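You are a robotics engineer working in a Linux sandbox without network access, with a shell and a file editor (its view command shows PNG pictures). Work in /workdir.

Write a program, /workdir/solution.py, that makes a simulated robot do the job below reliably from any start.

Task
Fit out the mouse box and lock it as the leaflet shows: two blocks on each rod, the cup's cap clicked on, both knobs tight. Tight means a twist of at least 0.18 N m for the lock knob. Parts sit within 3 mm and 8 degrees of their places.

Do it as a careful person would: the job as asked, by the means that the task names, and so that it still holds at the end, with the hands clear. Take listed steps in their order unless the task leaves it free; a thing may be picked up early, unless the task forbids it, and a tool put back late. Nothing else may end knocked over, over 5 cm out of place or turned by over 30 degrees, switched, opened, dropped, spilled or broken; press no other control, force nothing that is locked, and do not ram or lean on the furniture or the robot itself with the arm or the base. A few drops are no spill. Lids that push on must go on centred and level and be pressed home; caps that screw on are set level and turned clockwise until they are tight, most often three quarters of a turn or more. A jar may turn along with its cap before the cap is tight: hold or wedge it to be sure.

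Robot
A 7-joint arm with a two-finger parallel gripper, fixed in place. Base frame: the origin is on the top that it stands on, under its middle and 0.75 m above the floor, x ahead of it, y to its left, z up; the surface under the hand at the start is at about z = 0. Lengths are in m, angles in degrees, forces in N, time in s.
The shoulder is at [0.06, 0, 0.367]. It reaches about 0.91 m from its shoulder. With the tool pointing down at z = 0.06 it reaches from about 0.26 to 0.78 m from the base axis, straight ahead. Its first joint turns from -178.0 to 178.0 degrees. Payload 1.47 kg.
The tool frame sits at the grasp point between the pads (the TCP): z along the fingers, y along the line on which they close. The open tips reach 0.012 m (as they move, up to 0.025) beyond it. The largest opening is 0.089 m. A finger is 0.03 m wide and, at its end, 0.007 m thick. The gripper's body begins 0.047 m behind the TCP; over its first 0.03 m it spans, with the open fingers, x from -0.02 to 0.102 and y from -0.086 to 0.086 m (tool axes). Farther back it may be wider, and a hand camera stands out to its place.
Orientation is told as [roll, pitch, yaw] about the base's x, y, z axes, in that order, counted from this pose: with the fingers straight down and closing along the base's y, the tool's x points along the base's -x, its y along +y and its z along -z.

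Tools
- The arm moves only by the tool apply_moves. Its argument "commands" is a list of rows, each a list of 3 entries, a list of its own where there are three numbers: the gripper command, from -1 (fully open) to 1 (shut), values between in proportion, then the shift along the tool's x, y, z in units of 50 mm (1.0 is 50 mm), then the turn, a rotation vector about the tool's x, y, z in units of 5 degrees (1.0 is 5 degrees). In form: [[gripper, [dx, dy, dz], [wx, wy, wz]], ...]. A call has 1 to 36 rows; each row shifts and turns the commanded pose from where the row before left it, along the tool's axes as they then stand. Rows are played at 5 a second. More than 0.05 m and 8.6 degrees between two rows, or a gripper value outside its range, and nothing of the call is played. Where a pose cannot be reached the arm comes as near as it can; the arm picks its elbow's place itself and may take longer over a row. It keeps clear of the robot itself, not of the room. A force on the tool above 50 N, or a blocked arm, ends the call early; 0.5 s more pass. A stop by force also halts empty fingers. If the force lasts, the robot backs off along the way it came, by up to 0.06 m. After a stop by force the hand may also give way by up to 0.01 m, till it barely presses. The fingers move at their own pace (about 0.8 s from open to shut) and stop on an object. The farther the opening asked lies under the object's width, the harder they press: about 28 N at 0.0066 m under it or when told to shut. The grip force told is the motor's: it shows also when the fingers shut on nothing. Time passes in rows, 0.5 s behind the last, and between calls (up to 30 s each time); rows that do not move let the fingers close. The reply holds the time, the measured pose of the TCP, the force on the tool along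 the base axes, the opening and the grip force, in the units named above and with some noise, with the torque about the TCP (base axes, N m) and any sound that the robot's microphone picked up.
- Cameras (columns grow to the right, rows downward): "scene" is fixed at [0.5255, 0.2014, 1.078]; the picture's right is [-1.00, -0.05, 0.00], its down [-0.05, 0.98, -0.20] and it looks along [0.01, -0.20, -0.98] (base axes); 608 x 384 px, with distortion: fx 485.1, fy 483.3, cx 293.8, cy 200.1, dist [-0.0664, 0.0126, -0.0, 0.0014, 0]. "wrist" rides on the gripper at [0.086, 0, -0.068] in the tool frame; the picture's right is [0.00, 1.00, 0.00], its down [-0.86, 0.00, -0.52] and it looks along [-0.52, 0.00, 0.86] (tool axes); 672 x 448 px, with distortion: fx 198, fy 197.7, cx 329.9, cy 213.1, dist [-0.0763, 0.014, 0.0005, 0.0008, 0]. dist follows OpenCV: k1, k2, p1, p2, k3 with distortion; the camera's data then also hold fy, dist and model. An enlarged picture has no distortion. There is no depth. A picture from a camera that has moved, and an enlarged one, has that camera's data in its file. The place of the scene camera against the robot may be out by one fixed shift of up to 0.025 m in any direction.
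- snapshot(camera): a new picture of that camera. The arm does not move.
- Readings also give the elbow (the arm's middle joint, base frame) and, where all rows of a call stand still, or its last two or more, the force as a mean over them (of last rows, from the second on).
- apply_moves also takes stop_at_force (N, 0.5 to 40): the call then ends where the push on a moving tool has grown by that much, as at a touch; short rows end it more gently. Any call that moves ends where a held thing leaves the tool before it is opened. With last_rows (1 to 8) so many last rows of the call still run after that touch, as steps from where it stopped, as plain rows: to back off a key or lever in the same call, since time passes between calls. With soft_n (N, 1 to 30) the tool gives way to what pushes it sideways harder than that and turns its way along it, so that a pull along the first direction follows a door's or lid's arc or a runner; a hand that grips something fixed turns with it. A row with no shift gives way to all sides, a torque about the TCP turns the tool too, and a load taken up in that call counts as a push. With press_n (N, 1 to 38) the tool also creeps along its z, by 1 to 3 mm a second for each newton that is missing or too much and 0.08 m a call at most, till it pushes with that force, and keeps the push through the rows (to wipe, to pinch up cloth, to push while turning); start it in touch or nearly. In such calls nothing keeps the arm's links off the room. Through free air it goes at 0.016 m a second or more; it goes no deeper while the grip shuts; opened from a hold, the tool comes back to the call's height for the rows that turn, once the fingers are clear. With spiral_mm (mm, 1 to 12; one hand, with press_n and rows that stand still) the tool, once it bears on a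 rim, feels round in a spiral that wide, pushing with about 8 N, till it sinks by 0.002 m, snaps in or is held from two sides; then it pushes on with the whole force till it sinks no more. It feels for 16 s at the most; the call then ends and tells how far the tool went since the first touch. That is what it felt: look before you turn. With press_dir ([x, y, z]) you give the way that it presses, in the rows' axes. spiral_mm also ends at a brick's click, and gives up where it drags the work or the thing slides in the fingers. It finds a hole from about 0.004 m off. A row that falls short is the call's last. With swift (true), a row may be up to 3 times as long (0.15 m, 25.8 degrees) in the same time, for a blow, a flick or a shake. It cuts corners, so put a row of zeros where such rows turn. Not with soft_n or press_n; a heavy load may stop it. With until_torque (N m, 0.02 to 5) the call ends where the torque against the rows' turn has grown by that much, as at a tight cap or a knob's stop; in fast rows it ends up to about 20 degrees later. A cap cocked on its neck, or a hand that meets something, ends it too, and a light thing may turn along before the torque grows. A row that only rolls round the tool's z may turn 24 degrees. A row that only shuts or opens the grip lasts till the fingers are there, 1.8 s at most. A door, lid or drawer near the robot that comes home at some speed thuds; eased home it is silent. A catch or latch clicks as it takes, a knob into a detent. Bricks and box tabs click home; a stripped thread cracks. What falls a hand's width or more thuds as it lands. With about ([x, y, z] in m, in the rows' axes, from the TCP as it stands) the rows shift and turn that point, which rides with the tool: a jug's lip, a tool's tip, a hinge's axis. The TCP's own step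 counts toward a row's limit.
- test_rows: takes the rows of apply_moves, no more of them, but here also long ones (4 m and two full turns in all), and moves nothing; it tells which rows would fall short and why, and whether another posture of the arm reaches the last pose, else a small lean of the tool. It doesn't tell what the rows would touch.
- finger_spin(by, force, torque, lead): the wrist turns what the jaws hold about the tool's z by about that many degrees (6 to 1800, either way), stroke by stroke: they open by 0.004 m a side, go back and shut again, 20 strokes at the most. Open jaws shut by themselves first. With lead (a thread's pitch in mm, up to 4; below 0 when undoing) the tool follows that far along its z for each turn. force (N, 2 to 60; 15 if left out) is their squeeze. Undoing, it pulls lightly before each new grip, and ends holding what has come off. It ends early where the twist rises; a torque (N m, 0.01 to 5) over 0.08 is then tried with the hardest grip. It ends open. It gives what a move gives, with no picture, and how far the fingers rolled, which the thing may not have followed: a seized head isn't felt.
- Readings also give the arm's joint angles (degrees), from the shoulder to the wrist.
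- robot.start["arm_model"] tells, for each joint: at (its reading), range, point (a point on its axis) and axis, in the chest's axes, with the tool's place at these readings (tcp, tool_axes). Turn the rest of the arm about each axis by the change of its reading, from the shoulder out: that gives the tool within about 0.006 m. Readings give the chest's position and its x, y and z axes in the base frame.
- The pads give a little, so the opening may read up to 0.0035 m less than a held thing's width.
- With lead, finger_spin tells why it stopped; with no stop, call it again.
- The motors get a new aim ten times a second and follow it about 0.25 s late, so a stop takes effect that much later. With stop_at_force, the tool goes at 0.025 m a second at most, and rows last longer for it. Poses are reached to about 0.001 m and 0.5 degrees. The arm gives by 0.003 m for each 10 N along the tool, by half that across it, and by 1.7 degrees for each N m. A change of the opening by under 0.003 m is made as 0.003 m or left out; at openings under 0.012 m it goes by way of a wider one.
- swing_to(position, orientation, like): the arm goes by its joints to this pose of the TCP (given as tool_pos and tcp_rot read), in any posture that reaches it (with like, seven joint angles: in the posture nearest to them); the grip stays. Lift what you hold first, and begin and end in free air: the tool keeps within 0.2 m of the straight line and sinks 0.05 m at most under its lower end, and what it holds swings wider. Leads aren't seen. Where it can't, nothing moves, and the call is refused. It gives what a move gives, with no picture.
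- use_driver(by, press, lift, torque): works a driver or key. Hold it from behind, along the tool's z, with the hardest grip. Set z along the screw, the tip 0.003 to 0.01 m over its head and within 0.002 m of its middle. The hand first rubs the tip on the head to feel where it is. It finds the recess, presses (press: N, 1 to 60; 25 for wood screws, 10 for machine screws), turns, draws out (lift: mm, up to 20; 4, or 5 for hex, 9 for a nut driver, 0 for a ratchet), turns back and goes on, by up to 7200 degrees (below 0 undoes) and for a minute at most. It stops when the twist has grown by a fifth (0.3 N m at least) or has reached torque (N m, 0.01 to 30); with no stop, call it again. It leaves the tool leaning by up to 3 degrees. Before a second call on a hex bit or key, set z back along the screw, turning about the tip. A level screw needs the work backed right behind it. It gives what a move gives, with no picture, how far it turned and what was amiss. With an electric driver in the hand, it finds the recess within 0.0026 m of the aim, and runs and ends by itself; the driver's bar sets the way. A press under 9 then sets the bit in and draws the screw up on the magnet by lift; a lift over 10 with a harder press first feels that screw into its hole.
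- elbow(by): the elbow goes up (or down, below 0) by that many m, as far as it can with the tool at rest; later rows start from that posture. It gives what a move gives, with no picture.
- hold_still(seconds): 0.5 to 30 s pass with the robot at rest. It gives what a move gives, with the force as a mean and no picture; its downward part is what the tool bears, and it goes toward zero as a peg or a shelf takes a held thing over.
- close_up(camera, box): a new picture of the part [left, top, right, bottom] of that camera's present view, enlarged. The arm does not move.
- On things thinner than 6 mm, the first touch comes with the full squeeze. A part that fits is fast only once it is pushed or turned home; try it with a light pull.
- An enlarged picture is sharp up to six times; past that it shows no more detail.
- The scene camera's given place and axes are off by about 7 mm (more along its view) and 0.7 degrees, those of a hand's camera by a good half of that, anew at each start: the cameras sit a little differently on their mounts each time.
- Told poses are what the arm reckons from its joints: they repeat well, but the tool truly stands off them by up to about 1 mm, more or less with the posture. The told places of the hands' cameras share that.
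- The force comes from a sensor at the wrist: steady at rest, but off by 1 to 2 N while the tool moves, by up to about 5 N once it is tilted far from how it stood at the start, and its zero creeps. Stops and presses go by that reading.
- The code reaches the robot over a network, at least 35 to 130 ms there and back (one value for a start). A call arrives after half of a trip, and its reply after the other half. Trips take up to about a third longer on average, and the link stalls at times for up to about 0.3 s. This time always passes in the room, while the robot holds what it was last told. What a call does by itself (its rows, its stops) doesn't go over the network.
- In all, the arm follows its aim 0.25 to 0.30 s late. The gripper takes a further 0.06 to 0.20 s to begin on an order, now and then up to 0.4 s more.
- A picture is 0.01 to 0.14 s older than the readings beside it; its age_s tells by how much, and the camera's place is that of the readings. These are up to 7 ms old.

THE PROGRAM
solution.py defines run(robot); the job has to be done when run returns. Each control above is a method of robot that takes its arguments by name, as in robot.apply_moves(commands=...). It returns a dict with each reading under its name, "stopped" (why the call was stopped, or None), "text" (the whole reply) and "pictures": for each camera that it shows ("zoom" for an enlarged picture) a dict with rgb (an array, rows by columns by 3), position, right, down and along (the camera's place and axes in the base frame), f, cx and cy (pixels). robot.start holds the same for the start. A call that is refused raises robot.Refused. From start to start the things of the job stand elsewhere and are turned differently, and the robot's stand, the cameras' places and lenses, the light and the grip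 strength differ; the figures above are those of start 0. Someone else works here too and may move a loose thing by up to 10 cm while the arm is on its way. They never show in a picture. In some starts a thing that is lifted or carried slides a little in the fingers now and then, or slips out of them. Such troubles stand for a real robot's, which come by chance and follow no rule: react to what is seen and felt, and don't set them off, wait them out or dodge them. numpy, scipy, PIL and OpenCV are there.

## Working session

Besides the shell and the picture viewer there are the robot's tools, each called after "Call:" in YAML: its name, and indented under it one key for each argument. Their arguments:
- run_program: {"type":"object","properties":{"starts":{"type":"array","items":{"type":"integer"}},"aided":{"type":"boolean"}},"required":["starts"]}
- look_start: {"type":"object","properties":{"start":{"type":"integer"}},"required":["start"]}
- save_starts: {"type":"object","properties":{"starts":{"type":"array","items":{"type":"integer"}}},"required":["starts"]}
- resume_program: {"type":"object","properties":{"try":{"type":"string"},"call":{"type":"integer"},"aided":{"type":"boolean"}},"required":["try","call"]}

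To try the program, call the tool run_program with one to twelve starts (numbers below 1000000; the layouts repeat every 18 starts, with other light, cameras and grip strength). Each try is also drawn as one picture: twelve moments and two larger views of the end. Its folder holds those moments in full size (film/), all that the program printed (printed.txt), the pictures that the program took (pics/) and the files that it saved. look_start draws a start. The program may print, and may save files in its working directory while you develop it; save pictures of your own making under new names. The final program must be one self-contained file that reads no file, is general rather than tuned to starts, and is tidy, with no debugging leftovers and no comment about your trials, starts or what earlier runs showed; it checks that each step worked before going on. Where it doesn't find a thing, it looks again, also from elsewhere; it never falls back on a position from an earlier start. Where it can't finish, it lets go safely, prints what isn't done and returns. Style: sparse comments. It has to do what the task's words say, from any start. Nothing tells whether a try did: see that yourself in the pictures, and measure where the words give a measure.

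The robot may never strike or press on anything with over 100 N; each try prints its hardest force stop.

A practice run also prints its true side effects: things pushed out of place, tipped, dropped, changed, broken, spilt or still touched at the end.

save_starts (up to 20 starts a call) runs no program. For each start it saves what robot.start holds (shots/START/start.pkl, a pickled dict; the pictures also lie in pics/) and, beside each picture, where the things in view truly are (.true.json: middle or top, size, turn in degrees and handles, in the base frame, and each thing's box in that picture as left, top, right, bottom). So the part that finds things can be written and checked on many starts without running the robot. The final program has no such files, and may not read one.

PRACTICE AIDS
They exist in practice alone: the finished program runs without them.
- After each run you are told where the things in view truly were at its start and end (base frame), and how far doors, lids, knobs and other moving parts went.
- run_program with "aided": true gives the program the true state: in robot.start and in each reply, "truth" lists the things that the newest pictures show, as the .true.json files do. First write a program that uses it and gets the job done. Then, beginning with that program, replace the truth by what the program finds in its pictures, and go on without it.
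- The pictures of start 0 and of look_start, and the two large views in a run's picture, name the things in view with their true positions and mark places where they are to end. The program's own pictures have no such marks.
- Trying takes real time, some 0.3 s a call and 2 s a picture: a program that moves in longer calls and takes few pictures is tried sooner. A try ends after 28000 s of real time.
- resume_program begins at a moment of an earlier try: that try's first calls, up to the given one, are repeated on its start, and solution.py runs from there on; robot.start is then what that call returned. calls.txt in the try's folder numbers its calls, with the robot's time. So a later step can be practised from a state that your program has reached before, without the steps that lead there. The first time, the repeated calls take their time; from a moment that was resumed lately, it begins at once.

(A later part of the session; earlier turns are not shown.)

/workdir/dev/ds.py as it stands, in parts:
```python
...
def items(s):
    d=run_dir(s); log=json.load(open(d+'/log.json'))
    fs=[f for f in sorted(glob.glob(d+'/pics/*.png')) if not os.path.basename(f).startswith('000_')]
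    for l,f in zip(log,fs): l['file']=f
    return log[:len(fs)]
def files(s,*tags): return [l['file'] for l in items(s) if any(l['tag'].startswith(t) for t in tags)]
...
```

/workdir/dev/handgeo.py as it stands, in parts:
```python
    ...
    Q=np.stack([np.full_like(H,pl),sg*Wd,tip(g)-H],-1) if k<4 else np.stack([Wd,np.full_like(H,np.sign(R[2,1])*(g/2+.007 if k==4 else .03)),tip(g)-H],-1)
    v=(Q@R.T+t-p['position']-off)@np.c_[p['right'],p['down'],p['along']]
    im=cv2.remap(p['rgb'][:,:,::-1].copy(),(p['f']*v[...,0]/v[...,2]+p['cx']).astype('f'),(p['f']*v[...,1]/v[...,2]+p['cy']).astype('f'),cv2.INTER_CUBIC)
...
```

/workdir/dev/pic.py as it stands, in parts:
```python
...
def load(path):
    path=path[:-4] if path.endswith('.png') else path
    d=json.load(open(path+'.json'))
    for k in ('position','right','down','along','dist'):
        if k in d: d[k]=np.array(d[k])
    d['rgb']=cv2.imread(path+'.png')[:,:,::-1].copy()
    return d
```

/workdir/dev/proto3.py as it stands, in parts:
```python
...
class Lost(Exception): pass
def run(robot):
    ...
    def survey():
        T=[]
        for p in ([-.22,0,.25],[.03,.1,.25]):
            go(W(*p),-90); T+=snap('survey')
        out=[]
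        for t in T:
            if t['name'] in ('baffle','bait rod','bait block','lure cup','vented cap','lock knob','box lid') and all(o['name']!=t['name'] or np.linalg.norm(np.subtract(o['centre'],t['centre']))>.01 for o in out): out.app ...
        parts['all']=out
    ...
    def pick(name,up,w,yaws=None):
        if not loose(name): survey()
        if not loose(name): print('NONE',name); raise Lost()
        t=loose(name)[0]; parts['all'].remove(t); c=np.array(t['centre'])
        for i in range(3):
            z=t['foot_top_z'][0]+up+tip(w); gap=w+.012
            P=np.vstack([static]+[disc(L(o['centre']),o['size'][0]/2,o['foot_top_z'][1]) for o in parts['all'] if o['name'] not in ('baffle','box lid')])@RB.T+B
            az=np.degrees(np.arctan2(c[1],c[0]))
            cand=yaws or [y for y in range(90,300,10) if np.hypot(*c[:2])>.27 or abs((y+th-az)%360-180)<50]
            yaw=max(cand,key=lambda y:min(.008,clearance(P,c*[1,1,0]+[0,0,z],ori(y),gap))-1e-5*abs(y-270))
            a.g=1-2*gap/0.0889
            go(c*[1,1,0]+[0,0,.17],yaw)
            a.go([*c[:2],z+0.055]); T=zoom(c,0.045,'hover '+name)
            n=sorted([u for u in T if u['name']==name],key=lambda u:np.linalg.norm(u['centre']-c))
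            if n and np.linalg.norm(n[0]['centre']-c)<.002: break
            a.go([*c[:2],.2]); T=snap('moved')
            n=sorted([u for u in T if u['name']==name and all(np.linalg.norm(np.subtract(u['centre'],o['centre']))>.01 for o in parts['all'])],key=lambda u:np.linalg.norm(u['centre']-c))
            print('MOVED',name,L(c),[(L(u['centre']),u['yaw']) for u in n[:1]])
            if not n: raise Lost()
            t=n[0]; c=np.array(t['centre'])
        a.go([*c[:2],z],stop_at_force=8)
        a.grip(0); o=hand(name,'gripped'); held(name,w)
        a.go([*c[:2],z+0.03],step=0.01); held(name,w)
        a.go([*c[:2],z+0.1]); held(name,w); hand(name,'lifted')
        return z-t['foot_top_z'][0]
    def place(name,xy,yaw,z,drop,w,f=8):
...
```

```bash
mkdir -p /workdir/dev/src; cd /workdir/dev/src; cat > 10_geometry.py <<'E'
"""Fits out the mouse box and locks it.

Poses are 4x4 matrices in the bench frame: its origin lies on the table under the box, x runs along
the box toward the lid, y toward the baffles' holders. Lengths are in m, angles in degrees.
"""
import itertools
from dataclasses import dataclass, field

import cv2
import numpy as np
from scipy.spatial.transform import Rotation

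MM = 0.001
EX, EY, UP = np.eye(3)
TOOL_DOWN = np.diag([-1.0, 1.0, -1.0])


class Trouble(Exception):
    """A step did not work; another look and another try may mend it."""


# ---------------------------------------------------------------- geometry

def turn(vector):
    return Rotation.from_rotvec(vector, degrees=True).as_matrix()


def turn_vector(R):
    return Rotation.from_matrix(R).as_rotvec(degrees=True)


def unit(v):
    return v / (np.linalg.norm(v, axis=-1, keepdims=True) + 1e-12)


def angle(a, b):
    return np.degrees(np.arccos(np.clip(unit(a) @ unit(b), -1, 1)))


def swing(a, b):
    """The least rotation that takes direction a to direction b."""
    return turn(unit(np.cross(a, b)) * angle(a, b))


def rigid(R=np.eye(3), at=(0, 0, 0)):
    T = np.eye(4)
    T[:3, :3], T[:3, 3] = R, at
    return T


def inverse(T):
    return rigid(T[:3, :3].T, -T[:3, :3].T @ T[:3, 3])


def apply(T, points):
    return np.asarray(points) @ T[:3, :3].T + T[:3, 3]


def moved(T, shift=(0, 0, 0), R=np.eye(3)):
    """T shifted, and turned about its own origin, along the outer frame's axes."""
    return rigid(R @ T[:3, :3], T[:3, 3] + shift)


def grid(*axes):
    return np.stack(np.meshgrid(*axes, indexing='ij'), -1).reshape(-1, len(axes))


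def span(low, high, step):
    return np.linspace(low, high, int(np.ceil((high - low) / step - 1e-6)) + 1)


def slab(x0, x1, y0, y1, z, step=0.7 * MM):
    return grid(span(x0, x1, step), span(y0, y1, step), [z])


def disc(x, y, z, radius, step=0.7 * MM):
    points = slab(-radius, radius, -radius, radius, z, step)
    return points[np.hypot(points[:, 0], points[:, 1]) <= radius] + [x, y, 0]


def skin(low, high, step):
    """Points on the six faces of a cuboid."""
    axes = [span(a, b, step) for a, b in zip(low, high)]
    return np.vstack([grid(*[a[[0, -1]] if j == i else a for j, a in enumerate(axes)]) for i in range(3)])


def circle(x, y, z, radius, count=48):
    """An edge: rows of point, tangent and the direction from which it can be seen."""
    a = np.arange(count) * 2 * np.pi / count
    c, s, zero = np.cos(a), np.sin(a), np.zeros(count)
    return np.c_[x + radius * c, y + radius * s, z + zero, -s, c, zero, zero, zero, zero + np.sign(z)]


def rectangle(x0, x1, y0, y1, z, step):
    corners = np.array([[x0, y0, z], [x1, y0, z], [x1, y1, z], [x0, y1, z]])
    rows = []
    for a, b in zip(corners, np.roll(corners, -1, 0)):
        count = max(2, round(np.linalg.norm(b - a) / step))
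        rows += [[*(a + (b - a) * (i + 0.5) / count), *unit(b - a), 0, 0, np.sign(z)] for i in range(count)]
    return np.array(rows)

E
cat > 20_models.py <<'E'

# ---------------------------------------------------------------- the kit

@dataclass(eq=False)
class Kind:
    name: str
    size: np.ndarray
    hull: np.ndarray
    cloud: np.ndarray
    marks: np.ndarray
    colour: str = None
    round: bool = True
    either_way_up: bool = False


@dataclass(eq=False)
class Body:
    kind: Kind
    pose: np.ndarray
    holder: np.ndarray = field(default_factory=lambda: np.zeros((0, 3)))

    @property
    def at(self):
        return self.pose[:3, 3]

    @property
    def axis(self):
        return self.pose[:3, 2]

    @property
    def tilt(self):
        tilt = angle(self.axis, UP)
        return min(tilt, 180 - tilt) if self.kind.either_way_up else tilt

    @property
    def cloud(self):
        return apply(self.pose, self.kind.cloud)


def round_kind(name, diameter, height, chamfer, rings, colour=None, either_way_up=False):
    """rings: (radius, +1 or -1 for the top or bottom face) of the circles that show on it."""
    r, h, c = diameter / 2 * MM, height / 2 * MM, chamfer * MM
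    hull = np.vstack([circle(0, 0, s * z, radius)[:, :3] for s in (1, -1) for radius, z in ((r, h - c), (r - c, h))])
    wall = [circle(0, 0, z, r, int(r * 9000))[:, :3] for z in span(-h, h, 0.7 * MM)]
    cloud = np.vstack(wall + [disc(0, 0, s * h, r) for s in (1, -1)])
    marks = np.vstack([circle(0, 0, s * h, radius * MM, 12 + int(2 * radius)) for radius, s in rings])
    return Kind(name, 2 * np.array([r, r, h]), hull, cloud, marks, colour, True, either_way_up)


def baffle_kind():
    half = np.array([42, 2, 24.5]) * MM
    hull = np.vstack([grid(*zip(-h, h)) for h in half - 0.7 * MM * (1 - np.eye(3))])
    return Kind('baffle', 2 * half, hull, skin(-half, half, 0.7 * MM), np.zeros((0, 9)), 'orange', False, True)


def lid_kind():
    half = np.array([132, 72, 2]) * MM
    cloud = np.vstack([skin(-half, half, 0.7 * MM), skin(*HANDLE, 0.7 * MM)])
    marks = np.vstack([rectangle(*LABEL, 2 * MM, 5 * MM)] + [circle(s * STUD_X, 0, 2 * MM, 3.8 * MM, 16) for s in (1, -1)])
    return Kind('lid', 2 * half, grid(*zip(-half, half)), cloud, marks, None, False)


def box_kind():
    clouds = [slab(-0.135, 0.135, -0.075, 0.075, 0.028), slab(-0.11, 0.11, -0.07, 0.07, FLOOR)]
    marks = [rectangle(-0.1097, 0.1097, -0.0698, 0.0698, RIM, 4 * MM), rectangle(-0.1072, 0.1072, -0.0673, 0.0673, RIM, 6 * MM),
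             circle(0, RING_Y, 0.0345, 0.0204, 40)]
    clouds += [circle(0, RING_Y, 0.035, r * MM, 200)[:, :3] for r in (18.5, 19.2, 20)]
    for s in (1, -1):
        blocks = [(0.1075, 0.11, -0.07, 0.07), (0, 0.11, 0.0675, 0.07), (0, 0.11, -0.07, -0.0675), (0.11, 0.13, -0.01, 0.01),
                  (0.019, 0.0285, 0.007, 0.0176), (0.101, 0.108, 0.007, 0.0176)]
        clouds += [slab(*block, RIM) * [s, 1, 1] for block in blocks]
        clouds += [disc(s * SOCKET_X, SOCKET_Y, SOCKET_TOP, 0.008), disc(s * STUD_X, 0, STUD_TOP, 0.003)]
        marks += [circle(s * SOCKET_X, SOCKET_Y, SOCKET_TOP, r, 24) for r in (0.008, 0.0049)]
        marks += [circle(s * STUD_X, 0, STUD_TOP, 0.002, 12), rectangle(s * 0.019, s * 0.022, 0.007, 0.0176, 0.0805, 2 * MM)]
    return Kind('box', np.array([0.27, 0.15, STUD_TOP]), None, np.vstack(clouds), np.vstack(marks), None, False)


BOARD, BOARD_TOP = (-0.35, 0.35, -0.125, 0.215), 0.005
FLOOR, RIM = 0.031, 0.081
SLOT_X, SLOT_Y = 0.0648, 0.012
SOCKET_X, SOCKET_Y, SOCKET_TOP = 0.065, -0.030, 0.043
RING_Y = -0.035
STUD_X, STUD_TOP = 0.120, 0.097
LABEL = (-0.075, 0.075, 0.0215, 0.064)
HANDLE = (-0.035, -0.0065, 0.002), (0.035, 0.0065, 0.022)

BOX, BAFFLE, LID = box_kind(), baffle_kind(), lid_kind()
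ROD = round_kind('rod', 6, 48, 1, [(2, 1), (2, -1)], either_way_up=True)
BLOCK = round_kind('block', 27, 16, 0.5, [(13.2, 1), (13.2, -1), (5, 1), (5, -1)], 'teal', True)
CUP = round_kind('cup', 34, 26, 0.5, [(16.7, 1), (14.5, 1), (16.7, -1)])
CAP = round_kind('cap', 40, 10, 1, [(19, 1), (19, -1)], 'red')
KNOB = round_kind('knob', 27, 17, 0.5, [(13.2, 1), (13.2, -1), (3.2, 1), (3.2, -1)], 'yellow')


class Relief:
    """A height map of the bench and what stands on it."""
    LOW, SHAPE = np.array([-0.7, -0.45]), (1250, 900)

    def __init__(self, heights):
        self.heights = heights
        self.widened = {0: heights}

    @classmethod
    def bare(cls, base):
        """Table and board, the robot's stand, and a bank for all that stands behind the board."""
        points = np.c_[grid(*map(np.arange, cls.SHAPE)) * MM + cls.LOW, np.zeros(np.prod(cls.SHAPE))]
        (x, y, _), (sx, sy, _) = points.T, apply(inverse(base), points).T
        heights = BOARD_TOP * ((x > BOARD[0]) & (x < BOARD[1]) & (y > BOARD[2]) & (y < BOARD[3]))
        heights = np.maximum(heights, np.clip((BOARD[2] - 0.01 - y) * 2.4, 0, 0.28))
        heights = np.maximum(heights, 0.1 * ((abs(sx) < 0.14) & (sy > -0.13) & (sy < 0.215)))
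        return cls(heights.reshape(cls.SHAPE).astype(np.float32))

    def cells(self, points):
        i = ((points[..., 0] - self.LOW[0]) / MM + 0.5).astype(int).clip(0, self.SHAPE[0] - 1)
        j = ((points[..., 1] - self.LOW[1]) / MM + 0.5).astype(int).clip(0, self.SHAPE[1] - 1)
        return i * self.SHAPE[1] + j

    def plus(self, clouds):
        heights = self.heights.copy()
        for points in clouds:
            np.maximum.at(heights.ravel(), self.cells(points), points[:, 2].astype(np.float32))
        return Relief(heights)

    def under(self, points, margin=0):
        """The greatest height within so many mm of each point."""
        if margin not in self.widened:
            self.widened[margin] = cv2.dilate(self.heights, np.ones((2 * margin + 1,) * 2, np.uint8))
        return self.widened[margin].ravel()[self.cells(points)]

    def shortfall(self, points, margin=0):
        """How far a set of points has to rise to be clear."""
        return (self.under(points, margin) - points[..., 2]).max(-1)

    def hides(self, points, eye):
        rays = points[:, None] + unit(eye - points)[:, None] * np.arange(0.004, 0.12, 0.0015)[:, None]
        return self.shortfall(rays) > 1.2 * MM


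# ---------------------------------------------------------------- the hand

FULL_GAP = 0.0889
FINGER = np.array([  # half width, inner and outer face from the pad, start and end behind the tip
    [16, 0, 7, 0, 38], [9, 0, 12.5, 8, 40], [15, 3, 17, 38, 65], [12, 17, 24, 44, 65], [12, 24, 31, 51, 70],
    [7, 31, 51, 56, 85]]) * MM
PALM = np.array([[(-28, -51, -90), (28, 51, -47)], [(-54, -48, -135), (38, 48, -78)], [(-48, -48, -300), (48, 48, -135)]]) * MM
CAMERA_HOUSING = np.array([(-25, -18, -40), (26, 18, 10)]) * MM


def tip_reach(gap):
    """How far the fingertips stand beyond the tool frame; they swing on 55 mm links."""
    return np.sqrt(0.055 ** 2 - (gap / 2 - 0.009) ** 2) - 0.030


def hand_cuboids(gap):
    tip, cuboids = tip_reach(gap), []
    for (x, y0, y1, h0, h1), side in itertools.product(FINGER, (1, -1)):
        y0, y1 = sorted([side * (gap / 2 + y0), side * (gap / 2 + y1)])
        cuboids.append([(-x, y0, tip - h1), (x, y1, tip - h0)])
    return np.concatenate([cuboids, PALM])


def hand_points(gap, camera_at):
    """Points on the hand's surface, in the tool frame."""
    cuboids = list(hand_cuboids(gap)) + [CAMERA_HOUSING + camera_at]
    steps = [3.6] * 2 + [5] * (2 * len(FINGER) - 2) + [9, 25, 35, 9]
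    points = np.vstack([skin(low, high, step * MM) for (low, high), step in zip(cuboids, steps)])
    # the corners of the fingertips are rounded
    centre = np.array([0.012, 0, tip_reach(gap) - 0.004])
    beyond = (abs(points) * [1, 0, 0] + points * [0, 0, 1] - centre)
    corner = (beyond[:, 0] > 0) & (beyond[:, 2] > 0)
    excess = beyond[corner] - unit(beyond[corner]) * np.minimum(np.linalg.norm(beyond[corner], axis=1), 0.004)[:, None]
    points[corner] -= excess * np.c_[np.sign(points[corner, 0]), np.ones((corner.sum(), 2))]
    return points


def hand_hides(points, eye, gap):
    """Which points the hand hides from the eye; all in the tool frame."""
    cuboids = hand_cuboids(gap)[:-1]
    ray = points - eye + 1e-9
    t = (cuboids[:, :, None] - eye) / ray
    enter, leave = t.min(1).max(-1), t.max(1).min(-1)
    return ((enter < leave) & (enter < 0.98) & (leave > 0)).any(0)

E
cat > 30_vision.py <<'E'

# ---------------------------------------------------------------- pictures

TINTS = {'teal': (-1, 1, 0), 'red': (1, -0.7, -0.3), 'yellow': (0.4, 0.6, -1), 'orange': (1, -0.3, -0.7)}


class View:
    """A picture without distortion, with the camera's pose and the hand's."""

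    def __init__(self, picture, base, mount=np.eye(4), tool=None, gap=FULL_GAP):
        self.rgb = np.asarray(picture['rgb'], np.float32)
        self.f, self.centre = picture['f'], np.array([picture['cx'], picture['cy']])
        axes = Rotation.from_matrix(np.c_[picture['right'], picture['down'], picture['along']]).as_matrix()
        self.told = base @ rigid(axes, picture['position'])
        self.mount, self.tool, self.gap = mount, tool, gap
        self.channels = {}

    @property
    def pose(self):
        return self.told @ self.mount

    @property
    def eye(self):
        return self.pose[:3, 3]

    def project(self, points):
        v = apply(inverse(self.pose), points)
        return v[..., :2] / np.maximum(v[..., 2:], MM) * self.f + self.centre

    def rays(self, pixels):
        pixels = np.asarray(pixels, float)
        return np.concatenate([(pixels - self.centre) / self.f, np.ones_like(pixels[..., :1])], -1) @ self.pose[:3, :3].T

    def on_level(self, pixels, z):
        rays = self.rays(pixels)
        return self.eye + rays * (z - self.eye[2]) / np.minimum(rays[..., 2:], -0.05)

    def scale(self, point):
        """Pixels to the metre at a point."""
        return self.f / max(apply(inverse(self.pose), point)[2], 0.02)

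    def sees(self, points, relief=None):
        pixels = self.project(points)
        seen = ((pixels > 4) & (pixels < np.array(self.rgb.shape[1::-1]) - 5)).all(-1)
        if self.tool is not None:
            to_tool = inverse(self.tool)
            seen &= ~hand_hides(apply(to_tool, points), apply(to_tool, self.eye), self.gap)
        return seen if relief is None else seen & ~relief.hides(points, self.eye)

    def channel(self, name):
        if name not in self.channels:
            rgb = cv2.GaussianBlur(self.rgb, (0, 0), 0.9)
            if name in TINTS:
                self.channels[name] = rgb @ np.float32(TINTS[name]) / (rgb.mean(2) + 40)
            else:
                self.channels[name] = np.log(rgb.mean(2) + 10)
        return self.channels[name]

    def mask(self, colour):
        logs = np.log(cv2.GaussianBlur(self.rgb, (0, 0), 1.0) + 10)
        rg, gb = logs[..., 0] - logs[..., 1], logs[..., 1] - logs[..., 2]
        if colour == 'brown':
            rg, gb = rg - np.median(rg), gb - np.median(gb)
            return (rg > 0.1) & (gb > 0.1) & (rg + gb > 0.32) & (gb < 2.2 * rg + 0.1) & (rg < gb + 0.3)
        return {'teal': (rg < -0.33) & (gb < 0.33) & (gb > -0.1), 'red': rg - gb > 0.5,
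                'yellow': (gb > 0.55) & (rg < 0.3 * gb + 0.02) & (rg > -0.1),
                'orange': (rg > 0.33) & (gb > 0.38) & (rg > 0.42 * gb)}[colour]

    def grain(self, blur):
        """Edge directions as doubled angles, of nearly the same weight for weak and strong edges."""
        key = round(blur, 1)
        if key not in self.channels:
            logs = np.log(cv2.GaussianBlur(self.rgb, (0, 0), 1.2) + 10)
            gx, gy = cv2.Sobel(logs, -1, 1, 0), cv2.Sobel(logs, -1, 0, 1)
            xx, yy, xy = (gx * gx).mean(2), (gy * gy).mean(2), (gx * gy).mean(2)
            field = np.dstack([xx - yy, 2 * xy]) / (xx + yy + 6 * np.median(xx + yy) + 1e-4)[..., None]
            self.channels[key] = cv2.GaussianBlur(field, (0, 0), max(key, 0.5))
        return self.channels[key]


def sample(image, pixels):
    flat = np.asarray(pixels, np.float32).reshape(-1, 2)
    padded = np.vstack([flat, np.zeros((-len(flat) % 512, 2), np.float32)]).reshape(-1, 512, 2)
    values = cv2.remap(image, padded, None, cv2.INTER_LINEAR, borderMode=cv2.BORDER_REPLICATE)
    return values.reshape(-1, *image.shape[2:])[:len(flat)].reshape(*np.shape(pixels)[:-1], *image.shape[2:])


def blobs(mask, least):
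    count, labels, stats, _ = cv2.connectedComponentsWithStats(mask.astype(np.uint8))
    return [np.argwhere(labels == i)[:, ::-1] for i in range(1, count) if stats[i, cv2.CC_STAT_AREA] >= least]


def outline(body, view, count=90):
    """Points and tangents along the body's silhouette, which runs clockwise in the picture."""
    vertices = apply(body.pose, body.kind.hull)
    order = cv2.convexHull(view.project(vertices).astype(np.float32), returnPoints=False).ravel()
    a, b = vertices[order], vertices[np.roll(order, -1)]
    lengths = np.linalg.norm(np.cross(b - a, unit(a - view.eye)), axis=1) + 1e-9
    ends = np.cumsum(lengths)
    along = (np.arange(count) + 0.5) * ends[-1] / count
    i = np.searchsorted(ends, along)
    return b[i] - (b - a)[i] * ((ends[i] - along) / lengths[i])[:, None], unit(b - a)[i]


def contours(body, view, relief):
    """The edges of a body that a view should show: points, tangents, and which lie on the silhouette."""
    marks, R = body.kind.marks, body.pose[:3, :3]
    points, tangents = apply(body.pose, marks[:, :3]), marks[:, 3:6] @ R.T
    facing = (marks[:, 6:] @ R.T * unit(view.eye - points)).sum(1) > 0.25
    points, tangents, rim = points[facing], tangents[facing], np.zeros(facing.sum(), bool)
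    if body.kind.hull is not None:
        edge, along = outline(body, view)
        border = view.project(edge).astype(np.float32)
        gap = 0.7 * MM * view.scale(body.at)
        inner = np.array([cv2.pointPolygonTest(border, tuple(p), True) > gap for p in view.project(points)], bool)
        points, tangents = np.vstack([edge, points[inner]]), np.vstack([along, tangents[inner]])
        rim = np.arange(len(points)) < len(edge)
    seen = view.sees(points, relief)
    return points[seen], tangents[seen], rim[seen]


def trace(body, view, relief, reach):
    """Looks for each edge across its expected place.

    Returns the model points whose edge was found, the normals of the planes through the eye and
    those edges, and how many points were in sight.
    """
    points, tangents, rim = contours(body, view, relief)
    if not len(points):
        return points, points, 0
    pixels = view.project(points)
    along = unit(view.project(points + 1e-4 * tangents) - pixels)
    outward = along[:, ::-1] * [1, -1]
    radius = max(reach * view.scale(body.at), 2.0)
    step = max(0.5, radius / 30)
    offsets = np.arange(-round(radius / step) - 2, round(radius / step) + 3) * step
    lines = pixels[:, None, None] + offsets[:, None, None] * outward[:, None, None] + np.c_[[-3, -1, 1, 3]] * along[:, None, None]

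    def slope(channel):
        profile = sample(view.channel(channel), lines).mean(2)
        return (profile[:, :-2] - profile[:, 2:]) / (2 * step)

    strength = abs(slope('grey'))
    if body.kind.colour:
        strength[rim] = slope(body.kind.colour)[rim]
    floor = np.where(rim & bool(body.kind.colour), 0.03, 0.008)
    before, here, after = strength[:, :-2], strength[:, 1:-1], strength[:, 2:]
    peaks = here * ((here >= before) & (here > after) & (here > floor[:, None]))
    best = (peaks * np.exp(-0.7 * (offsets[2:-2] / radius) ** 2)).argmax(1)
    pick = np.arange(len(points)), best
    bend = np.minimum(before[pick] - 2 * here[pick] + after[pick], -1e-9)
    found = peaks[pick] > 0
    edge = pixels + outward * (offsets[best + 2] + found * step * (before[pick] - after[pick]) / (2 * bend))[:, None]
    normals = unit(np.cross(view.rays(edge), view.rays(edge + along)))
    return points[found], normals[found], len(points)


def fit(body, views, relief, shift, tilt, reaches=(3, 1.5, 0.8, 0.5), mount=None):
    """Moves the body onto its edges and returns the share of them that match.

    shift (mm) and tilt (degrees) tell how far the pose may be out along and about the bench's axes,
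    or about the columns of a matrix. With a mount, the camera's seat on the hand is corrected too.
    """
    spread = np.zeros((12, 12))
    for i, (size, factor) in enumerate([(shift, MM), (tilt, np.pi / 180)]):
        spread[3 * i:3 * i + 3, 3 * i:3 * i + 3] = factor * (size if np.ndim(size) == 2 else np.eye(3) * size)
    if mount is not None:
        spread[6:, 6:] = np.diag([5 * MM] * 3 + [0.012] * 3)
    total = np.zeros(12)
    for reach in np.multiply(reaches, MM):
        seen = [trace(body, view, relief, reach) for view in views]
        local = [apply(inverse(body.pose), points) for points, _, _ in seen]
        for _ in range(3):
            H, g = np.eye(12), -total
            for view, own, (_, normals, count) in zip(views, local, seen):
                points, R = apply(body.pose, own), view.pose[:3, :3]
                miss = (normals * (points - view.eye)).sum(1)
                J = np.c_[normals, np.cross(points - body.at, normals),
                          -normals @ R, -np.cross(points - view.eye, normals) @ R] @ spread
                width = max(reach / 3, 0.7 / view.scale(body.at))
                weight = 1 / (1 + (miss / width) ** 2) / max(count, 40) / (0.06 * MM) ** 2
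                H, g = H + J.T @ (J * weight[:, None]), g - J.T @ (weight * miss)
            step = np.linalg.solve(H, g)
            total, step = total + step, spread @ step
            body.pose = moved(body.pose, step[:3], turn(np.degrees(step[3:6])))
            if mount is not None:
                mount[:] = mount @ rigid(turn(np.degrees(step[9:])), step[6:9])
    return match(body, views, relief)


def match(body, views, relief):
    hits, count = 0, 0
    for view in views:
        points, normals, in_sight = trace(body, view, relief, MM)
        hits += (abs((normals * (points - view.eye)).sum(1)) < max(0.4 * MM, 1 / view.scale(body.at))).sum()
        count += in_sight
    return hits / max(count, 40)


def likeness(body, views, relief, shifts, blur, most=150):
    """How well the pictures' edges run along the body's at each of many shifts."""
    total, count = np.zeros(len(shifts)), np.zeros(len(shifts))
    for view in views:
        points, tangents, _ = contours(body, view, relief)
        keep = np.linspace(0, len(points) - 1, min(most, len(points))).astype(int)
        points, tangents = points[keep], tangents[keep]
        if len(points):
            x, y = unit(view.project(points + 1e-4 * tangents) - view.project(points)).T
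            grain = sample(view.grain(blur * view.scale(body.at)), view.project(points + shifts[:, None]))
            total += grain[..., 0] @ (y * y - x * x) - grain[..., 1] @ (2 * x * y)
            count += len(points)
    return total / np.maximum(count, 30)


def slide_to_edges(body, views, relief, reach, step, turns=(0,)):
    """Moves the body to the best of a grid of shifts (mm) and turns about the vertical."""
    shifts = grid(*[span(-r, r, step) for r in reach]) * MM
    best = -1, body.pose
    for by in turns:
        trial = Body(body.kind, moved(body.pose, R=turn(by * UP)))
        scores = likeness(trial, views, relief, shifts, 0.4 * step * MM)
        if scores.max() > best[0]:
            best = scores.max(), moved(trial.pose, shifts[scores.argmax()])
    body.pose = best[1]
    return best[0]


def spot_box(view):
    """The rough pose of a dark box with two orange baffles beside it, or None."""
    orange = view.mask('orange')
    seeds = view.on_level(np.argwhere(orange)[:, ::-1], 0.04) if orange.any() else np.zeros((0, 3))
    seeds = np.unique(np.round(seeds[np.hypot(*seeds[:, :2].T) < 1.0, :2] / 0.008), axis=0) * 0.008
    seeds = seeds[::len(seeds) // 250 + 1]
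    if not len(seeds):
        return None
    orange, grey = cv2.GaussianBlur(orange.astype(np.float32), (0, 0), 1.5), view.channel('grey')
    baffles = [grid(s * np.array([0.03, 0.046, 0.062, 0.078, 0.094]), [0.15], [0.03, 0.045]) for s in (1, -1)]
    inside = grid(span(-0.1, 0.1, 0.04), span(-0.06, 0.06, 0.04), [0.075])
    around = np.vstack([grid(span(-0.1, 0.1, 0.04), [-0.085, 0.085], [0.075]), grid([-0.122, 0.122], [-0.055, -0.03, 0.03, 0.055], [0.075])])
    best = 0.12, None
    for heading, side in itertools.product(range(0, 360, 3), (1, -1)):
        R = turn(heading * UP)
        centres = np.c_[seeds, np.zeros(len(seeds))] - R @ [side * 0.062, 0.15, 0]

        def mean(image, points):
            return sample(image, view.project(centres[:, None] + points @ R.T)).mean(1)

        score = np.sqrt(mean(orange, baffles[0]) * mean(orange, baffles[1])) * (mean(grey, around) - mean(grey, inside))
        if score.max() > best[0]:
            best = score.max(), rigid(R, centres[score.argmax()])
    return best[1]

E
cd /workdir; cat > dev/build.sh <<'E'
#!/bin/bash
cd /workdir; cat dev/src/*.py > dev/lib.py
E
chmod +x dev/build.sh; dev/build.sh; cat > dev/t_box0.py <<'E'
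import sys; sys.path.insert(0,'dev')
from lib import *; from ds import *
import pickle,time
def undist(p):
    if 'dist' not in p: return p
    K=np.array([[p['f'],0,p['cx']],[0,p['fy'],p['cy']],[0,0,1]]); K2=K.copy(); K2[1,1]=p['f']
    q=dict(p); q['rgb']=cv2.undistort(p['rgb'],K,np.array(p['dist']),None,K2); return q
def truebox(s):
    s%=18
    return rigid(turn(0*UP),(.565,-.135,0)) if s in(0,6,7,14,17) else rigid(turn(45*UP),(.46,.269,0) if s in (2,12,13) else (.495,.304,0))
def err(T,s):
    if T is None: return None
    E=inverse(truebox(s))@T; return np.round(np.r_[E[:3,3]*1e3,turn_vector(E[:3,:3])[2]],1)
if __name__=='__main__':
  for s in range(18):
    st=pickle.load(open('shots/%d/start.pkl'%s,'rb')); t=time.time()
    o=[err(spot_box(View(undist(st['pictures'][c]),np.eye(4))),s) for c in ('scene','wrist')]
    if s in STARTS: o+=[err(spot_box(View(undist(load(f)),np.eye(4))),s) for f in files(s,'overview')+files(s,'survey')[1:2]]
    print(s,*o,round(time.time()-t,1))
E
python dev/t_box0.py
```

```text
0 [-7.  1.  0.  0.] [ 4.9 -2.   0.   3. ] [1. 1. 0. 0.] [1. 1. 0. 0.] 0.3
1 [-4.7 -3.6  0.   0. ] [-8.1 -6.7  0.   3. ] [0.5 2.  0.  0. ] [0.9 2.  0.  0. ] 0.3
2 [-6.1  2.   0.   0. ] [-6.1  2.   0.   0. ] [4.7 2.  0.  0. ] [4.7 2.  0.  0. ] 0.3
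3 [-22.1   2.    0.    0. ] [8.2 5.5 0.  3. ] [0.9 2.  0.  0. ] [6.1 7.7 0.  0. ] 0.3
4 [-21.7 -20.6   0.    0. ] [0.5 2.  0.  0. ] [0.9 2.  0.  0. ] [6.1 7.7 0.  0. ] 0.3
5 [-10.4  -9.3   0.    0. ] None [-4.7 -3.6  0.   0. ] [0.9 2.  0.  0. ] 0.2
6 [ 9. 17.  0.  0.] [ 0.8 -3.5  0.   3. ] [ 1.1 -2.   0.  -3. ] [5. 1. 0. 0.] 0.3
7 [-7.  1.  0.  0.] [ 0.8 -3.5  0.   3. ] 0.2
8 [-3.1  5.5  0.   3. ] [0.5 2.  0.  0. ] [0.9 2.  0.  0. ] [0.5 2.  0.  0. ] 0.3
9 [6.1 7.7 0.  0. ] [-3.1 -5.8  0.   3. ] [0.5 2.  0.  0. ] [0.9 2.  0.  0. ] 0.4
10 [-10.4  13.3   0.    0. ] [0.5 2.  0.  0. ] [-4.7 -3.6  0.   0. ] [-4.7 -3.6  0.   0. ] 0.3
11 [-10.4  13.3   0.    0. ] [-10.4  -9.3   0.    0. ] [0.5 2.  0.  0. ] [-4.7 -3.6  0.   0. ] 0.3
12 [-17.5   2.    0.    0. ] [13.1 -1.   0.   3. ] [-6.1  2.   0.   0. ] [-0.5 -3.6  0.   0. ] 0.3
13 [-17.5  -9.3   0.    0. ] [4.7 2.  0.  0. ] [-0.9 -3.6  0.   0. ] [5.2 2.  0.  0. ] 0.4
14 [9. 1. 0. 0.] [ 4.9 -2.   0.   3. ] [-3.  1.  0.  0.] [1. 1. 0. 0.] 0.3
15 [ 6.1 -3.6  0.   0. ] [-5.2 -3.6  0.   0. ] 0.1
16 [ 0.5 -9.3  0.   0. ] [8.2 5.5 0.  3. ] 0.2
17 [ 5. -7.  0.  0.] [-7. -7.  0.  0.] 0.1
```

```bash
cd /workdir; sed -i 's/^from scipy.spatial.transform import Rotation/from scipy.optimize import least_squares\nfrom scipy.spatial.transform import Rotation/' dev/src/10_geometry.py
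cat >> dev/src/30_vision.py <<'E'

def home_in(box, views, bare, reach, turns):
    """Finds the box's edges from a rough pose; returns the share of them that match."""
    for scope, step, by in ((reach, 2.5, turns), ((3, 3, 4), 1, (-1, -0.5, 0, 0.5, 1))):
        slide_to_edges(box, views, bare.plus([box.cloud]), scope, step, by)
    return fit(box, views, bare.plus([box.cloud]), 3, (0.5, 0.5, 1), (1.2, 0.8, 0.5))


def calibrate(box, views, bare, mount):
    """Corrects the box's pose and the camera's mount from views all round the box."""
    sightings = []
    for view in views:
        seen = Body(BOX, box.pose)
        if home_in(seen, [view], bare, (15, 15, 5), range(-4, 5, 2)) > 0.4:
            sightings.append((view.told, inverse(view.pose) @ seen.pose))
    if len(sightings) < 3:
        return 0
    corners = grid([-0.1, 0.1], [-0.06, 0.06], [0.07])

    def poses(x):
        return rigid(turn(x[3:6]), x[:3] * MM), moved(box.pose, x[6:9] * MM, turn(x[9] * UP))

    def misses(x):
        seat, place = poses(x)
        gaps = [apply(told @ seat @ seen, corners) - apply(place, corners) for told, seen in sightings]
        return np.r_[np.ravel(gaps) / (0.7 * MM), x[:3] / 4, x[3:6] / 0.6]

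    mount[:], box.pose = poses(least_squares(misses, np.zeros(10), loss='soft_l1').x)
    return fit(box, views, bare.plus([box.cloud]), 3, (0.1, 0.1, 1), (1.2, 0.8, 0.5, 0.5), mount)

E
dev/build.sh; cat > dev/t_box1.py <<'E'
from t_box0 import *
out={}
def mk(l,base,mount):
    t=l['last']; return View(undist(load(l['file'])),base,mount,base@rigid(Rotation.from_euler('xyz',t['tcp_rot'],degrees=True).as_matrix()@TOOL_DOWN,t['tool_pos']),t['finger_gap'])
def draw(v,bodies,relief,gam=.7,sc=1):
    im=cv2.resize((255*(v.rgb[:,:,::-1]/255.)**gam).astype(np.uint8),None,fx=sc,fy=sc,interpolation=cv2.INTER_CUBIC)
    for b in bodies:
        P,_,rim=contours(b,v,relief)
        for u,r in zip(v.project(P),rim): cv2.circle(im,tuple(np.round((u+.5)*sc-.5).astype(int).tolist()),1,(255,0,255) if r else (0,255,255),-1)
    return im
if __name__=='__main__':
  np.set_printoptions(precision=2,suppress=True,linewidth=150)
  for s in STARTS:
    t=time.time()
    T=spot_box(View(undist(load(files(s,'overview')[0])),np.eye(4))); base=inverse(T); mount=np.eye(4)
    views=[mk(l,base,mount) for l in items(s) if l['tag']=='calib']
    box=Body(BOX,np.eye(4)); bare=Relief.bare(base)
    q=calibrate(box,views,bare,mount); rel=bare.plus([box.cloud])
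    print(s,round(q,2),err(T@box.pose,s),turn_vector(box.pose[:3,:3])[:2],mount[:3,3]*1e3,turn_vector(mount[:3,:3]),np.array([match(box,[v],rel) for v in views]),round(time.time()-t,1))
    out[s]=(T@box.pose,mount)
    if s==6: cv2.imwrite('dev/out/a.png',np.vstack([np.hstack([draw(v,[box],rel) for v in vs]) for vs in (views[:2],views[3:])]))
  pickle.dump(out,open('dev/out/calib.pkl','wb'))
E
python dev/t_box1.py
```

```text
0 0.85 [ 0.5 -1.4  0.6 -0.1] [0.02 0.02] [5.49 1.14 5.69] [ 0.17 -0.32  0.15] [0.81 0.87 0.82 0.87 0.87] 1.0
1 0.85 [ 1.5  1.3 -0.1 -0. ] [ 0.05 -0.03] [ 2.12 -0.36 -4.41] [-0.58 -0.08  0.56] [0.78 0.88 0.82 0.87 0.89] 0.9
2 0.88 [ 0.5  0.4  0.6 -0.1] [0.05 0.  ] [ 0.79  2.1  -5.13] [-0.27 -0.01  0.2 ] [0.85 0.91 0.87 0.87 0.9 ] 0.9
3 0.87 [1.2 0.6 0.7 0.1] [ 0.06 -0.02] [-0.35  1.45  6.18] [-0.21  0.09  0.1 ] [0.8  0.87 0.87 0.9  0.88] 0.9
4 0.77 [-1.1  0.6 -1.1 -0.6] [ 0.03 -0.02] [-2.75  0.66 12.36] [-0.17 -0.23  0.9 ] [0.84 0.89 0.67 0.66 0.82] 1.0
5 0.83 [ 0.5  0.9 -0.2  0. ] [ 0.04 -0.  ] [-2.98  1.33  1.63] [ 0.2   0.04 -0.14] [0.74 0.84 0.83 0.86 0.88] 0.9
6 0.86 [ 0.5 -0.6  0.4 -0. ] [ 0.03 -0.01] [-1.35  1.5  -4.79] [-0.27  0.36 -0.13] [0.8  0.89 0.86 0.89 0.89] 1.0
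8 0.85 [ 1.4 -0.1  0.2 -0.2] [ 0.05 -0.01] [-0.1   2.64  0.02] [-0.46  0.05  0.2 ] [0.78 0.87 0.82 0.86 0.9 ] 0.9
9 0.88 [-0.8 -0.3  0.4  0.1] [0.01 0.02] [ 2.65  1.12 -0.11] [ 0.05 -0.12  0.22] [0.85 0.92 0.86 0.88 0.9 ] 0.9
10 0.89 [-0.  -0.7 -0.  -0. ] [0.08 0.07] [-0.28  1.16 -6.51] [-0.01 -0.06 -0.07] [0.84 0.92 0.89 0.89 0.89] 0.9
11 0.85 [ 1.7 -0.9 -0.8 -0.2] [ 0.02 -0.05] [ 5.8  -0.62 -5.43] [-0.26  0.01 -0.03] [0.74 0.89 0.85 0.88 0.9 ] 0.9
12 0.87 [ 1.5  0.5  1.1 -0.1] [ 0.1  -0.08] [ 1.99  0.02 -2.09] [ 0.31 -0.03 -0.19] [0.84 0.91 0.88 0.89 0.83] 0.9
13 0.86 [-1.8  0.2  0.4  0. ] [0.02 0.03] [1.75 0.31 1.79] [ 0.05 -0.67 -0.02] [0.81 0.9  0.83 0.87 0.89] 0.9
14 0.86 [-1.3 -0.6 -0.  -0. ] [0.06 0.04] [2.12 0.11 0.13] [ 0.02 -0.25  0.03] [0.81 0.9  0.82 0.88 0.86] 0.9
```

```bash
cd /workdir; cat > dev/t_box2.py <<'E'
from t_box1 import *
np.set_printoptions(precision=1,suppress=True,linewidth=150)
for s in (4,0,10):
    T=spot_box(View(undist(load(files(s,'overview')[0])),np.eye(4))); base=inverse(T); mount=np.eye(4)
    views=[mk(l,base,mount) for l in items(s) if l['tag']=='calib']
    bare=Relief.bare(base)
    for v in views:
      for reach in ((15,15,5),(20,20,15)):
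        b=Body(BOX,np.eye(4)); q=home_in(b,[v],bare,reach,range(-4,5,2)); print(s,round(q,2),b.at*1e3,turn_vector(b.pose[:3,:3]),end=' | ')
      print()
E
python dev/t_box2.py
```

```text
4 0.84 [ 5.8 -3.6  8.9] [ 0.  -0.1  0.3] | 4 0.84 [ 6.  -3.7  9.1] [-0.  -0.1  0.3] | 
4 0.88 [-3.9 -9.   9.1] [ 0.1 -0.1  0.4] | 4 0.88 [-3.9 -9.   9.1] [ 0.1 -0.1  0.4] | 
4 0.75 [-6.8 -4.6  9.2] [-0.2  0.   0.4] | 4 0.85 [-5.3 -3.6 12. ] [0.2 0.1 0.4] | 
4 0.76 [ 2.  -1.6  8.7] [-0.6 -0.   0.5] | 4 0.9 [ 1.7  1.  11.9] [ 0.1 -0.1  0.4] | 
4 0.87 [0.4 6.3 9.2] [0.  0.1 0.4] | 4 0.9 [0.4 6.6 9.2] [0.  0.1 0.4] | 
0 0.79 [2.  2.1 4.3] [-0.1  0.3  0.3] | 0 0.79 [2.  2.1 4.3] [-0.1  0.3  0.3] | 
0 0.88 [ 4.1 -5.5  5.1] [0.1 0.1 0.2] | 0 0.88 [ 4.1 -5.5  5.1] [0.1 0.1 0.2] | 
0 0.84 [ 3.3 -2.9  6.5] [0.2 0.3 0. ] | 0 0.84 [ 3.3 -2.9  6.5] [0.2 0.3 0. ] | 
0 0.86 [-4.4 -2.   6.4] [-0.1 -0.3  0.1] | 0 0.86 [-4.4 -2.   6.4] [-0.1 -0.3  0.1] | 
0 0.88 [-5.  1.  5.] [ 0.  -0.1  0.2] | 0 0.88 [-5.  1.  5.] [ 0.  -0.1  0.2] | 
10 0.84 [ 2.4  2.2 -6.5] [-0.1  0.  -0.1] | 10 0.84 [ 2.4  2.2 -6.5] [-0.1  0.  -0.1] | 
10 0.92 [ 4.   5.3 -6.1] [ 0.1  0.2 -0.1] | 10 0.92 [ 4.   5.3 -6.1] [ 0.1  0.2 -0.1] | 
10 0.87 [ 4.2  2.  -6.4] [ 0.2  0.1 -0.1] | 10 0.87 [ 4.2  2.  -6.5] [ 0.2  0.1 -0.1] | 
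10 0.91 [ 5.   4.3 -6.6] [ 0.3  0.1 -0.1] | 10 0.91 [ 5.1  4.3 -6.6] [ 0.3  0.1 -0.1] | 
10 0.89 [ 5.2  0.9 -6.2] [ 0.2  0.1 -0. ] | 10 0.89 [ 5.2  0.9 -6.2] [ 0.2  0.1 -0. ] | 
```

```bash
cd /workdir; sed -i 's/home_in(seen, \[view\], bare, (15, 15, 5), range(-4, 5, 2))/home_in(seen, [view], bare, (20, 20, 20), range(-4, 5, 2))/; s|x\[:3\] / 4, x\[3:6\] / 0.6|x[:3] / (4, 4, 8), x[3:6] / 0.6|' dev/src/30_vision.py; dev/build.sh; python dev/t_box1.py | cut -c1-110 | sed -n '4,6p'
cat > dev/t_part.py <<'E'
from t_box1 import *
from collections import defaultdict
np.set_printoptions(precision=2,suppress=True,linewidth=170)
C=pickle.load(open('dev/out/calib.pkl','rb'))
K={'baffle':BAFFLE,'bait rod':ROD,'bait block':BLOCK,'lure cup':CUP,'vented cap':CAP,'lock knob':KNOB,'box lid':LID}
def body(t,base):
    k=K[t['name']]; c=np.array(t['centre']); y=t['yaw']+180
    if k is LID: c=c-[0,0,.010]
    elif t['foot_top_z'][0]==.005: c[2]=.005+k.size[2]/2
    return Body(k,base@rigid(turn(y*UP),c))
if __name__=='__main__':
  S=defaultdict(list); ims=defaultdict(list); rng=np.random.default_rng(0)
  for s in STARTS:
    base=inverse(C[s][0]); mount=C[s][1]; box=Body(BOX,np.eye(4)); rel=Relief.bare(base).plus([box.cloud]); prev=None
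    for l in items(s):
        if not l['tag'].startswith(('hover','gripped','lifted','above')) or 'lid' in l['tag']: continue
        tag,name=l['tag'].split(' ',1); v=mk(l,base,mount)
        ts=sorted([t for t in l['truth'] if t['name']==name],key=lambda t:np.linalg.norm(np.subtract(t['centre'],l['last']['tool_pos']-np.array([0,0,.02]))))
        if not ts or (tag!='hover' and l['last']['finger_gap']<.002): continue
        b=body(ts[0],base); p0=b.pose.copy(); own=None
        if tag=='hover':
            b.pose=moved(b.pose,rng.uniform(-1,1,3)*[1,1,0]*MM); q=fit(b,[v],rel,(3,3,.1),(.2,.2,2)); prev=b.pose.copy(); e=(b.at-p0[:3,3])
        elif tag=='gripped':
            b.pose=prev.copy(); q=fit(b,[v],rel,(1.5,1.5,.1),(.5,.5,2),(1.5,.8,.5)); e=b.at-prev[:3,3]; inh=inverse(v.tool)@b.pose
        else:
            b.pose=v.tool@inh; p0=b.pose.copy(); q=fit(b,[v],rel,(.4,.4,3),(.5,.5,.5),(1.5,.8,.5)); e=b.at-p0[:3,3]
        e=e@v.tool[:3,:3]*1e3
        S[name,tag].append([q,*e,b.tilt,(inverse(v.tool)@b.pose)[1,3]*1e3])
        if s in(3,6) and len([1 for k in ims[s] if k[0]==(name,tag)])==0 and tag in('hover','gripped'):
            u=v.project(b.at); im=draw(v,[b],rel); x,y=int(np.clip(u[0]-160,0,im.shape[1]-320)),int(np.clip(u[1]-160,0,im.shape[0]-320)); ims[s].append(((name,tag),im[y:y+320,x:x+320]))
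  for k in S: a=np.array(S[k]); print('%-22s'%' '.join(k),len(a),'q',np.percentile(a[:,0],[0,20,50]),'med',np.median(a[:,1:],0),'mad',np.median(abs(a[:,1:]-np.median(a[:,1:],0)),0)*1.5)
  a=[i for _,i in ims[6]]; a+=[a[0]*0]*(12-len(a)); cv2.imwrite('dev/out/a.png',np.vstack([np.hstack(a[:6]),np.hstack(a[6:12])]))
E
python dev/t_part.py
```

```text
3 0.87 [1.2 0.6 0.8 0.1] [ 0.06 -0.02] [-0.33  1.48  6.17] [-0.2   0.08  0.11] [0.79 0.88 0.87 0.9  0.88] 1.6
4 0.88 [-0.9  0.7  0.5 -0.1] [ 0.06 -0.  ] [-2.55  2.46 11.43] [ 0.09 -0.15  0.47] [0.84 0.88 0.87 0.9  0.88] 
5 0.83 [ 0.5  0.9 -0.3  0. ] [ 0.03 -0.  ] [-2.99  1.32  1.64] [ 0.19  0.05 -0.14] [0.73 0.84 0.83 0.86 0.89] 
baffle hover           28 q [0.24 0.78 0.97] med [ 1.39  0.28 -0.    0.06 -0.1 ] mad [1.39 0.92 0.   0.06 1.27]
baffle gripped         28 q [0.48 0.61 0.74] med [ 0.09  0.02 -0.    0.16 -0.11] mad [0.15 0.45 0.   0.17 1.  ]
baffle lifted          26 q [0.44 0.67 0.76] med [-0.   -0.02  0.24  0.21 -0.09] mad [0.01 0.24 0.47 0.14 0.73]
baffle above           26 q [0.52 0.68 0.76] med [ 0.01  0.01 -0.41  0.32 -0.22] mad [0.02 0.2  1.2  0.21 1.02]
bait rod hover         28 q [0.4  0.77 0.8 ] med [-0.63  0.63 -0.    0.06  1.06] mad [0.6  0.86 0.   0.03 1.07]
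bait rod gripped       28 q [0.38 0.63 0.7 ] med [-0.43 -0.19 -0.    0.24  1.07] mad [0.3  0.55 0.   0.17 0.55]
bait rod lifted        28 q [0.54 0.84 0.94] med [ 0.01  0.09 -0.45  0.65  1.25] mad [0.07 0.25 0.55 0.12 0.39]
bait rod above         25 q [0.6  0.82 0.88] med [ 0.06 -0.16  0.13  0.64  1.07] mad [0.04 0.27 0.42 0.13 0.46]
bait block hover       56 q [0.31 0.37 0.41] med [-0.02  0.5  -0.01  0.05  0.84] mad [0.87 0.9  0.   0.03 1.62]
bait block gripped     49 q [0.31 0.4  0.45] med [-0.37 -0.44 -0.01  0.1   0.68] mad [0.2  0.6  0.   0.05 0.7 ]
bait block lifted      49 q [0.35 0.54 0.64] med [ 0.26  0.   -1.03  0.16  0.79] mad [0.09 0.19 0.34 0.08 0.52]
bait block above       48 q [0.31 0.43 0.48] med [ 0.12 -0.09 -0.91  0.17  0.65] mad [0.04 0.17 0.38 0.11 0.67]
lure cup hover         14 q [0.8  0.87 0.92] med [-0.56  0.82 -0.01  0.07  1.67] mad [0.94 0.52 0.   0.03 1.43]
lure cup gripped       14 q [0.5  0.77 0.83] med [-0.2  -0.65 -0.    0.14  0.78] mad [0.26 0.64 0.   0.07 0.65]
lure cup lifted        14 q [0.54 0.79 0.83] med [ 0.02 -0.02 -0.15  0.24  0.9 ] mad [0.11 0.38 0.24 0.08 0.66]
lure cup above         14 q [0.46 0.63 0.77] med [ 0.18 -0.26  0.17  0.32  0.67] mad [0.08 0.33 0.29 0.1  0.37]
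vented cap hover       14 q [0.9  0.92 0.93] med [-0.77  0.39 -0.01  0.06  1.56] mad [1.11 1.19 0.01 0.03 1.61]
vented cap gripped     11 q [0.52 0.59 0.72] med [-0.33 -0.71 -0.02  0.2   0.92] mad [0.14 0.88 0.01 0.07 0.55]
vented cap lifted      11 q [0.53 0.85 0.91] med [ 0.22  0.03 -0.44  0.37  0.86] mad [0.06 0.15 0.53 0.15 0.3 ]
vented cap above       11 q [0.25 0.56 0.71] med [ 0.16 -0.06 -0.99  0.49  0.97] mad [0.19 0.19 0.59 0.35 0.09]
lock knob hover        26 q [0.41 0.43 0.47] med [-1.51  0.43 -0.    0.06  0.97] mad [0.9  0.95 0.01 0.03 1.57]
lock knob gripped      22 q [0.29 0.36 0.46] med [-0.   -0.37 -0.01  0.21  0.73] mad [0.31 0.72 0.01 0.08 0.72]
lock knob lifted       22 q [0.35 0.41 0.5 ] med [ 0.09 -0.04 -0.12  0.29  0.76] mad [0.04 0.15 0.26 0.14 0.56]
lock knob above        21 q [0.27 0.36 0.47] med [ 0.02 -0.3   0.16  0.46  0.36] mad [0.05 0.38 0.87 0.27 0.74]
```

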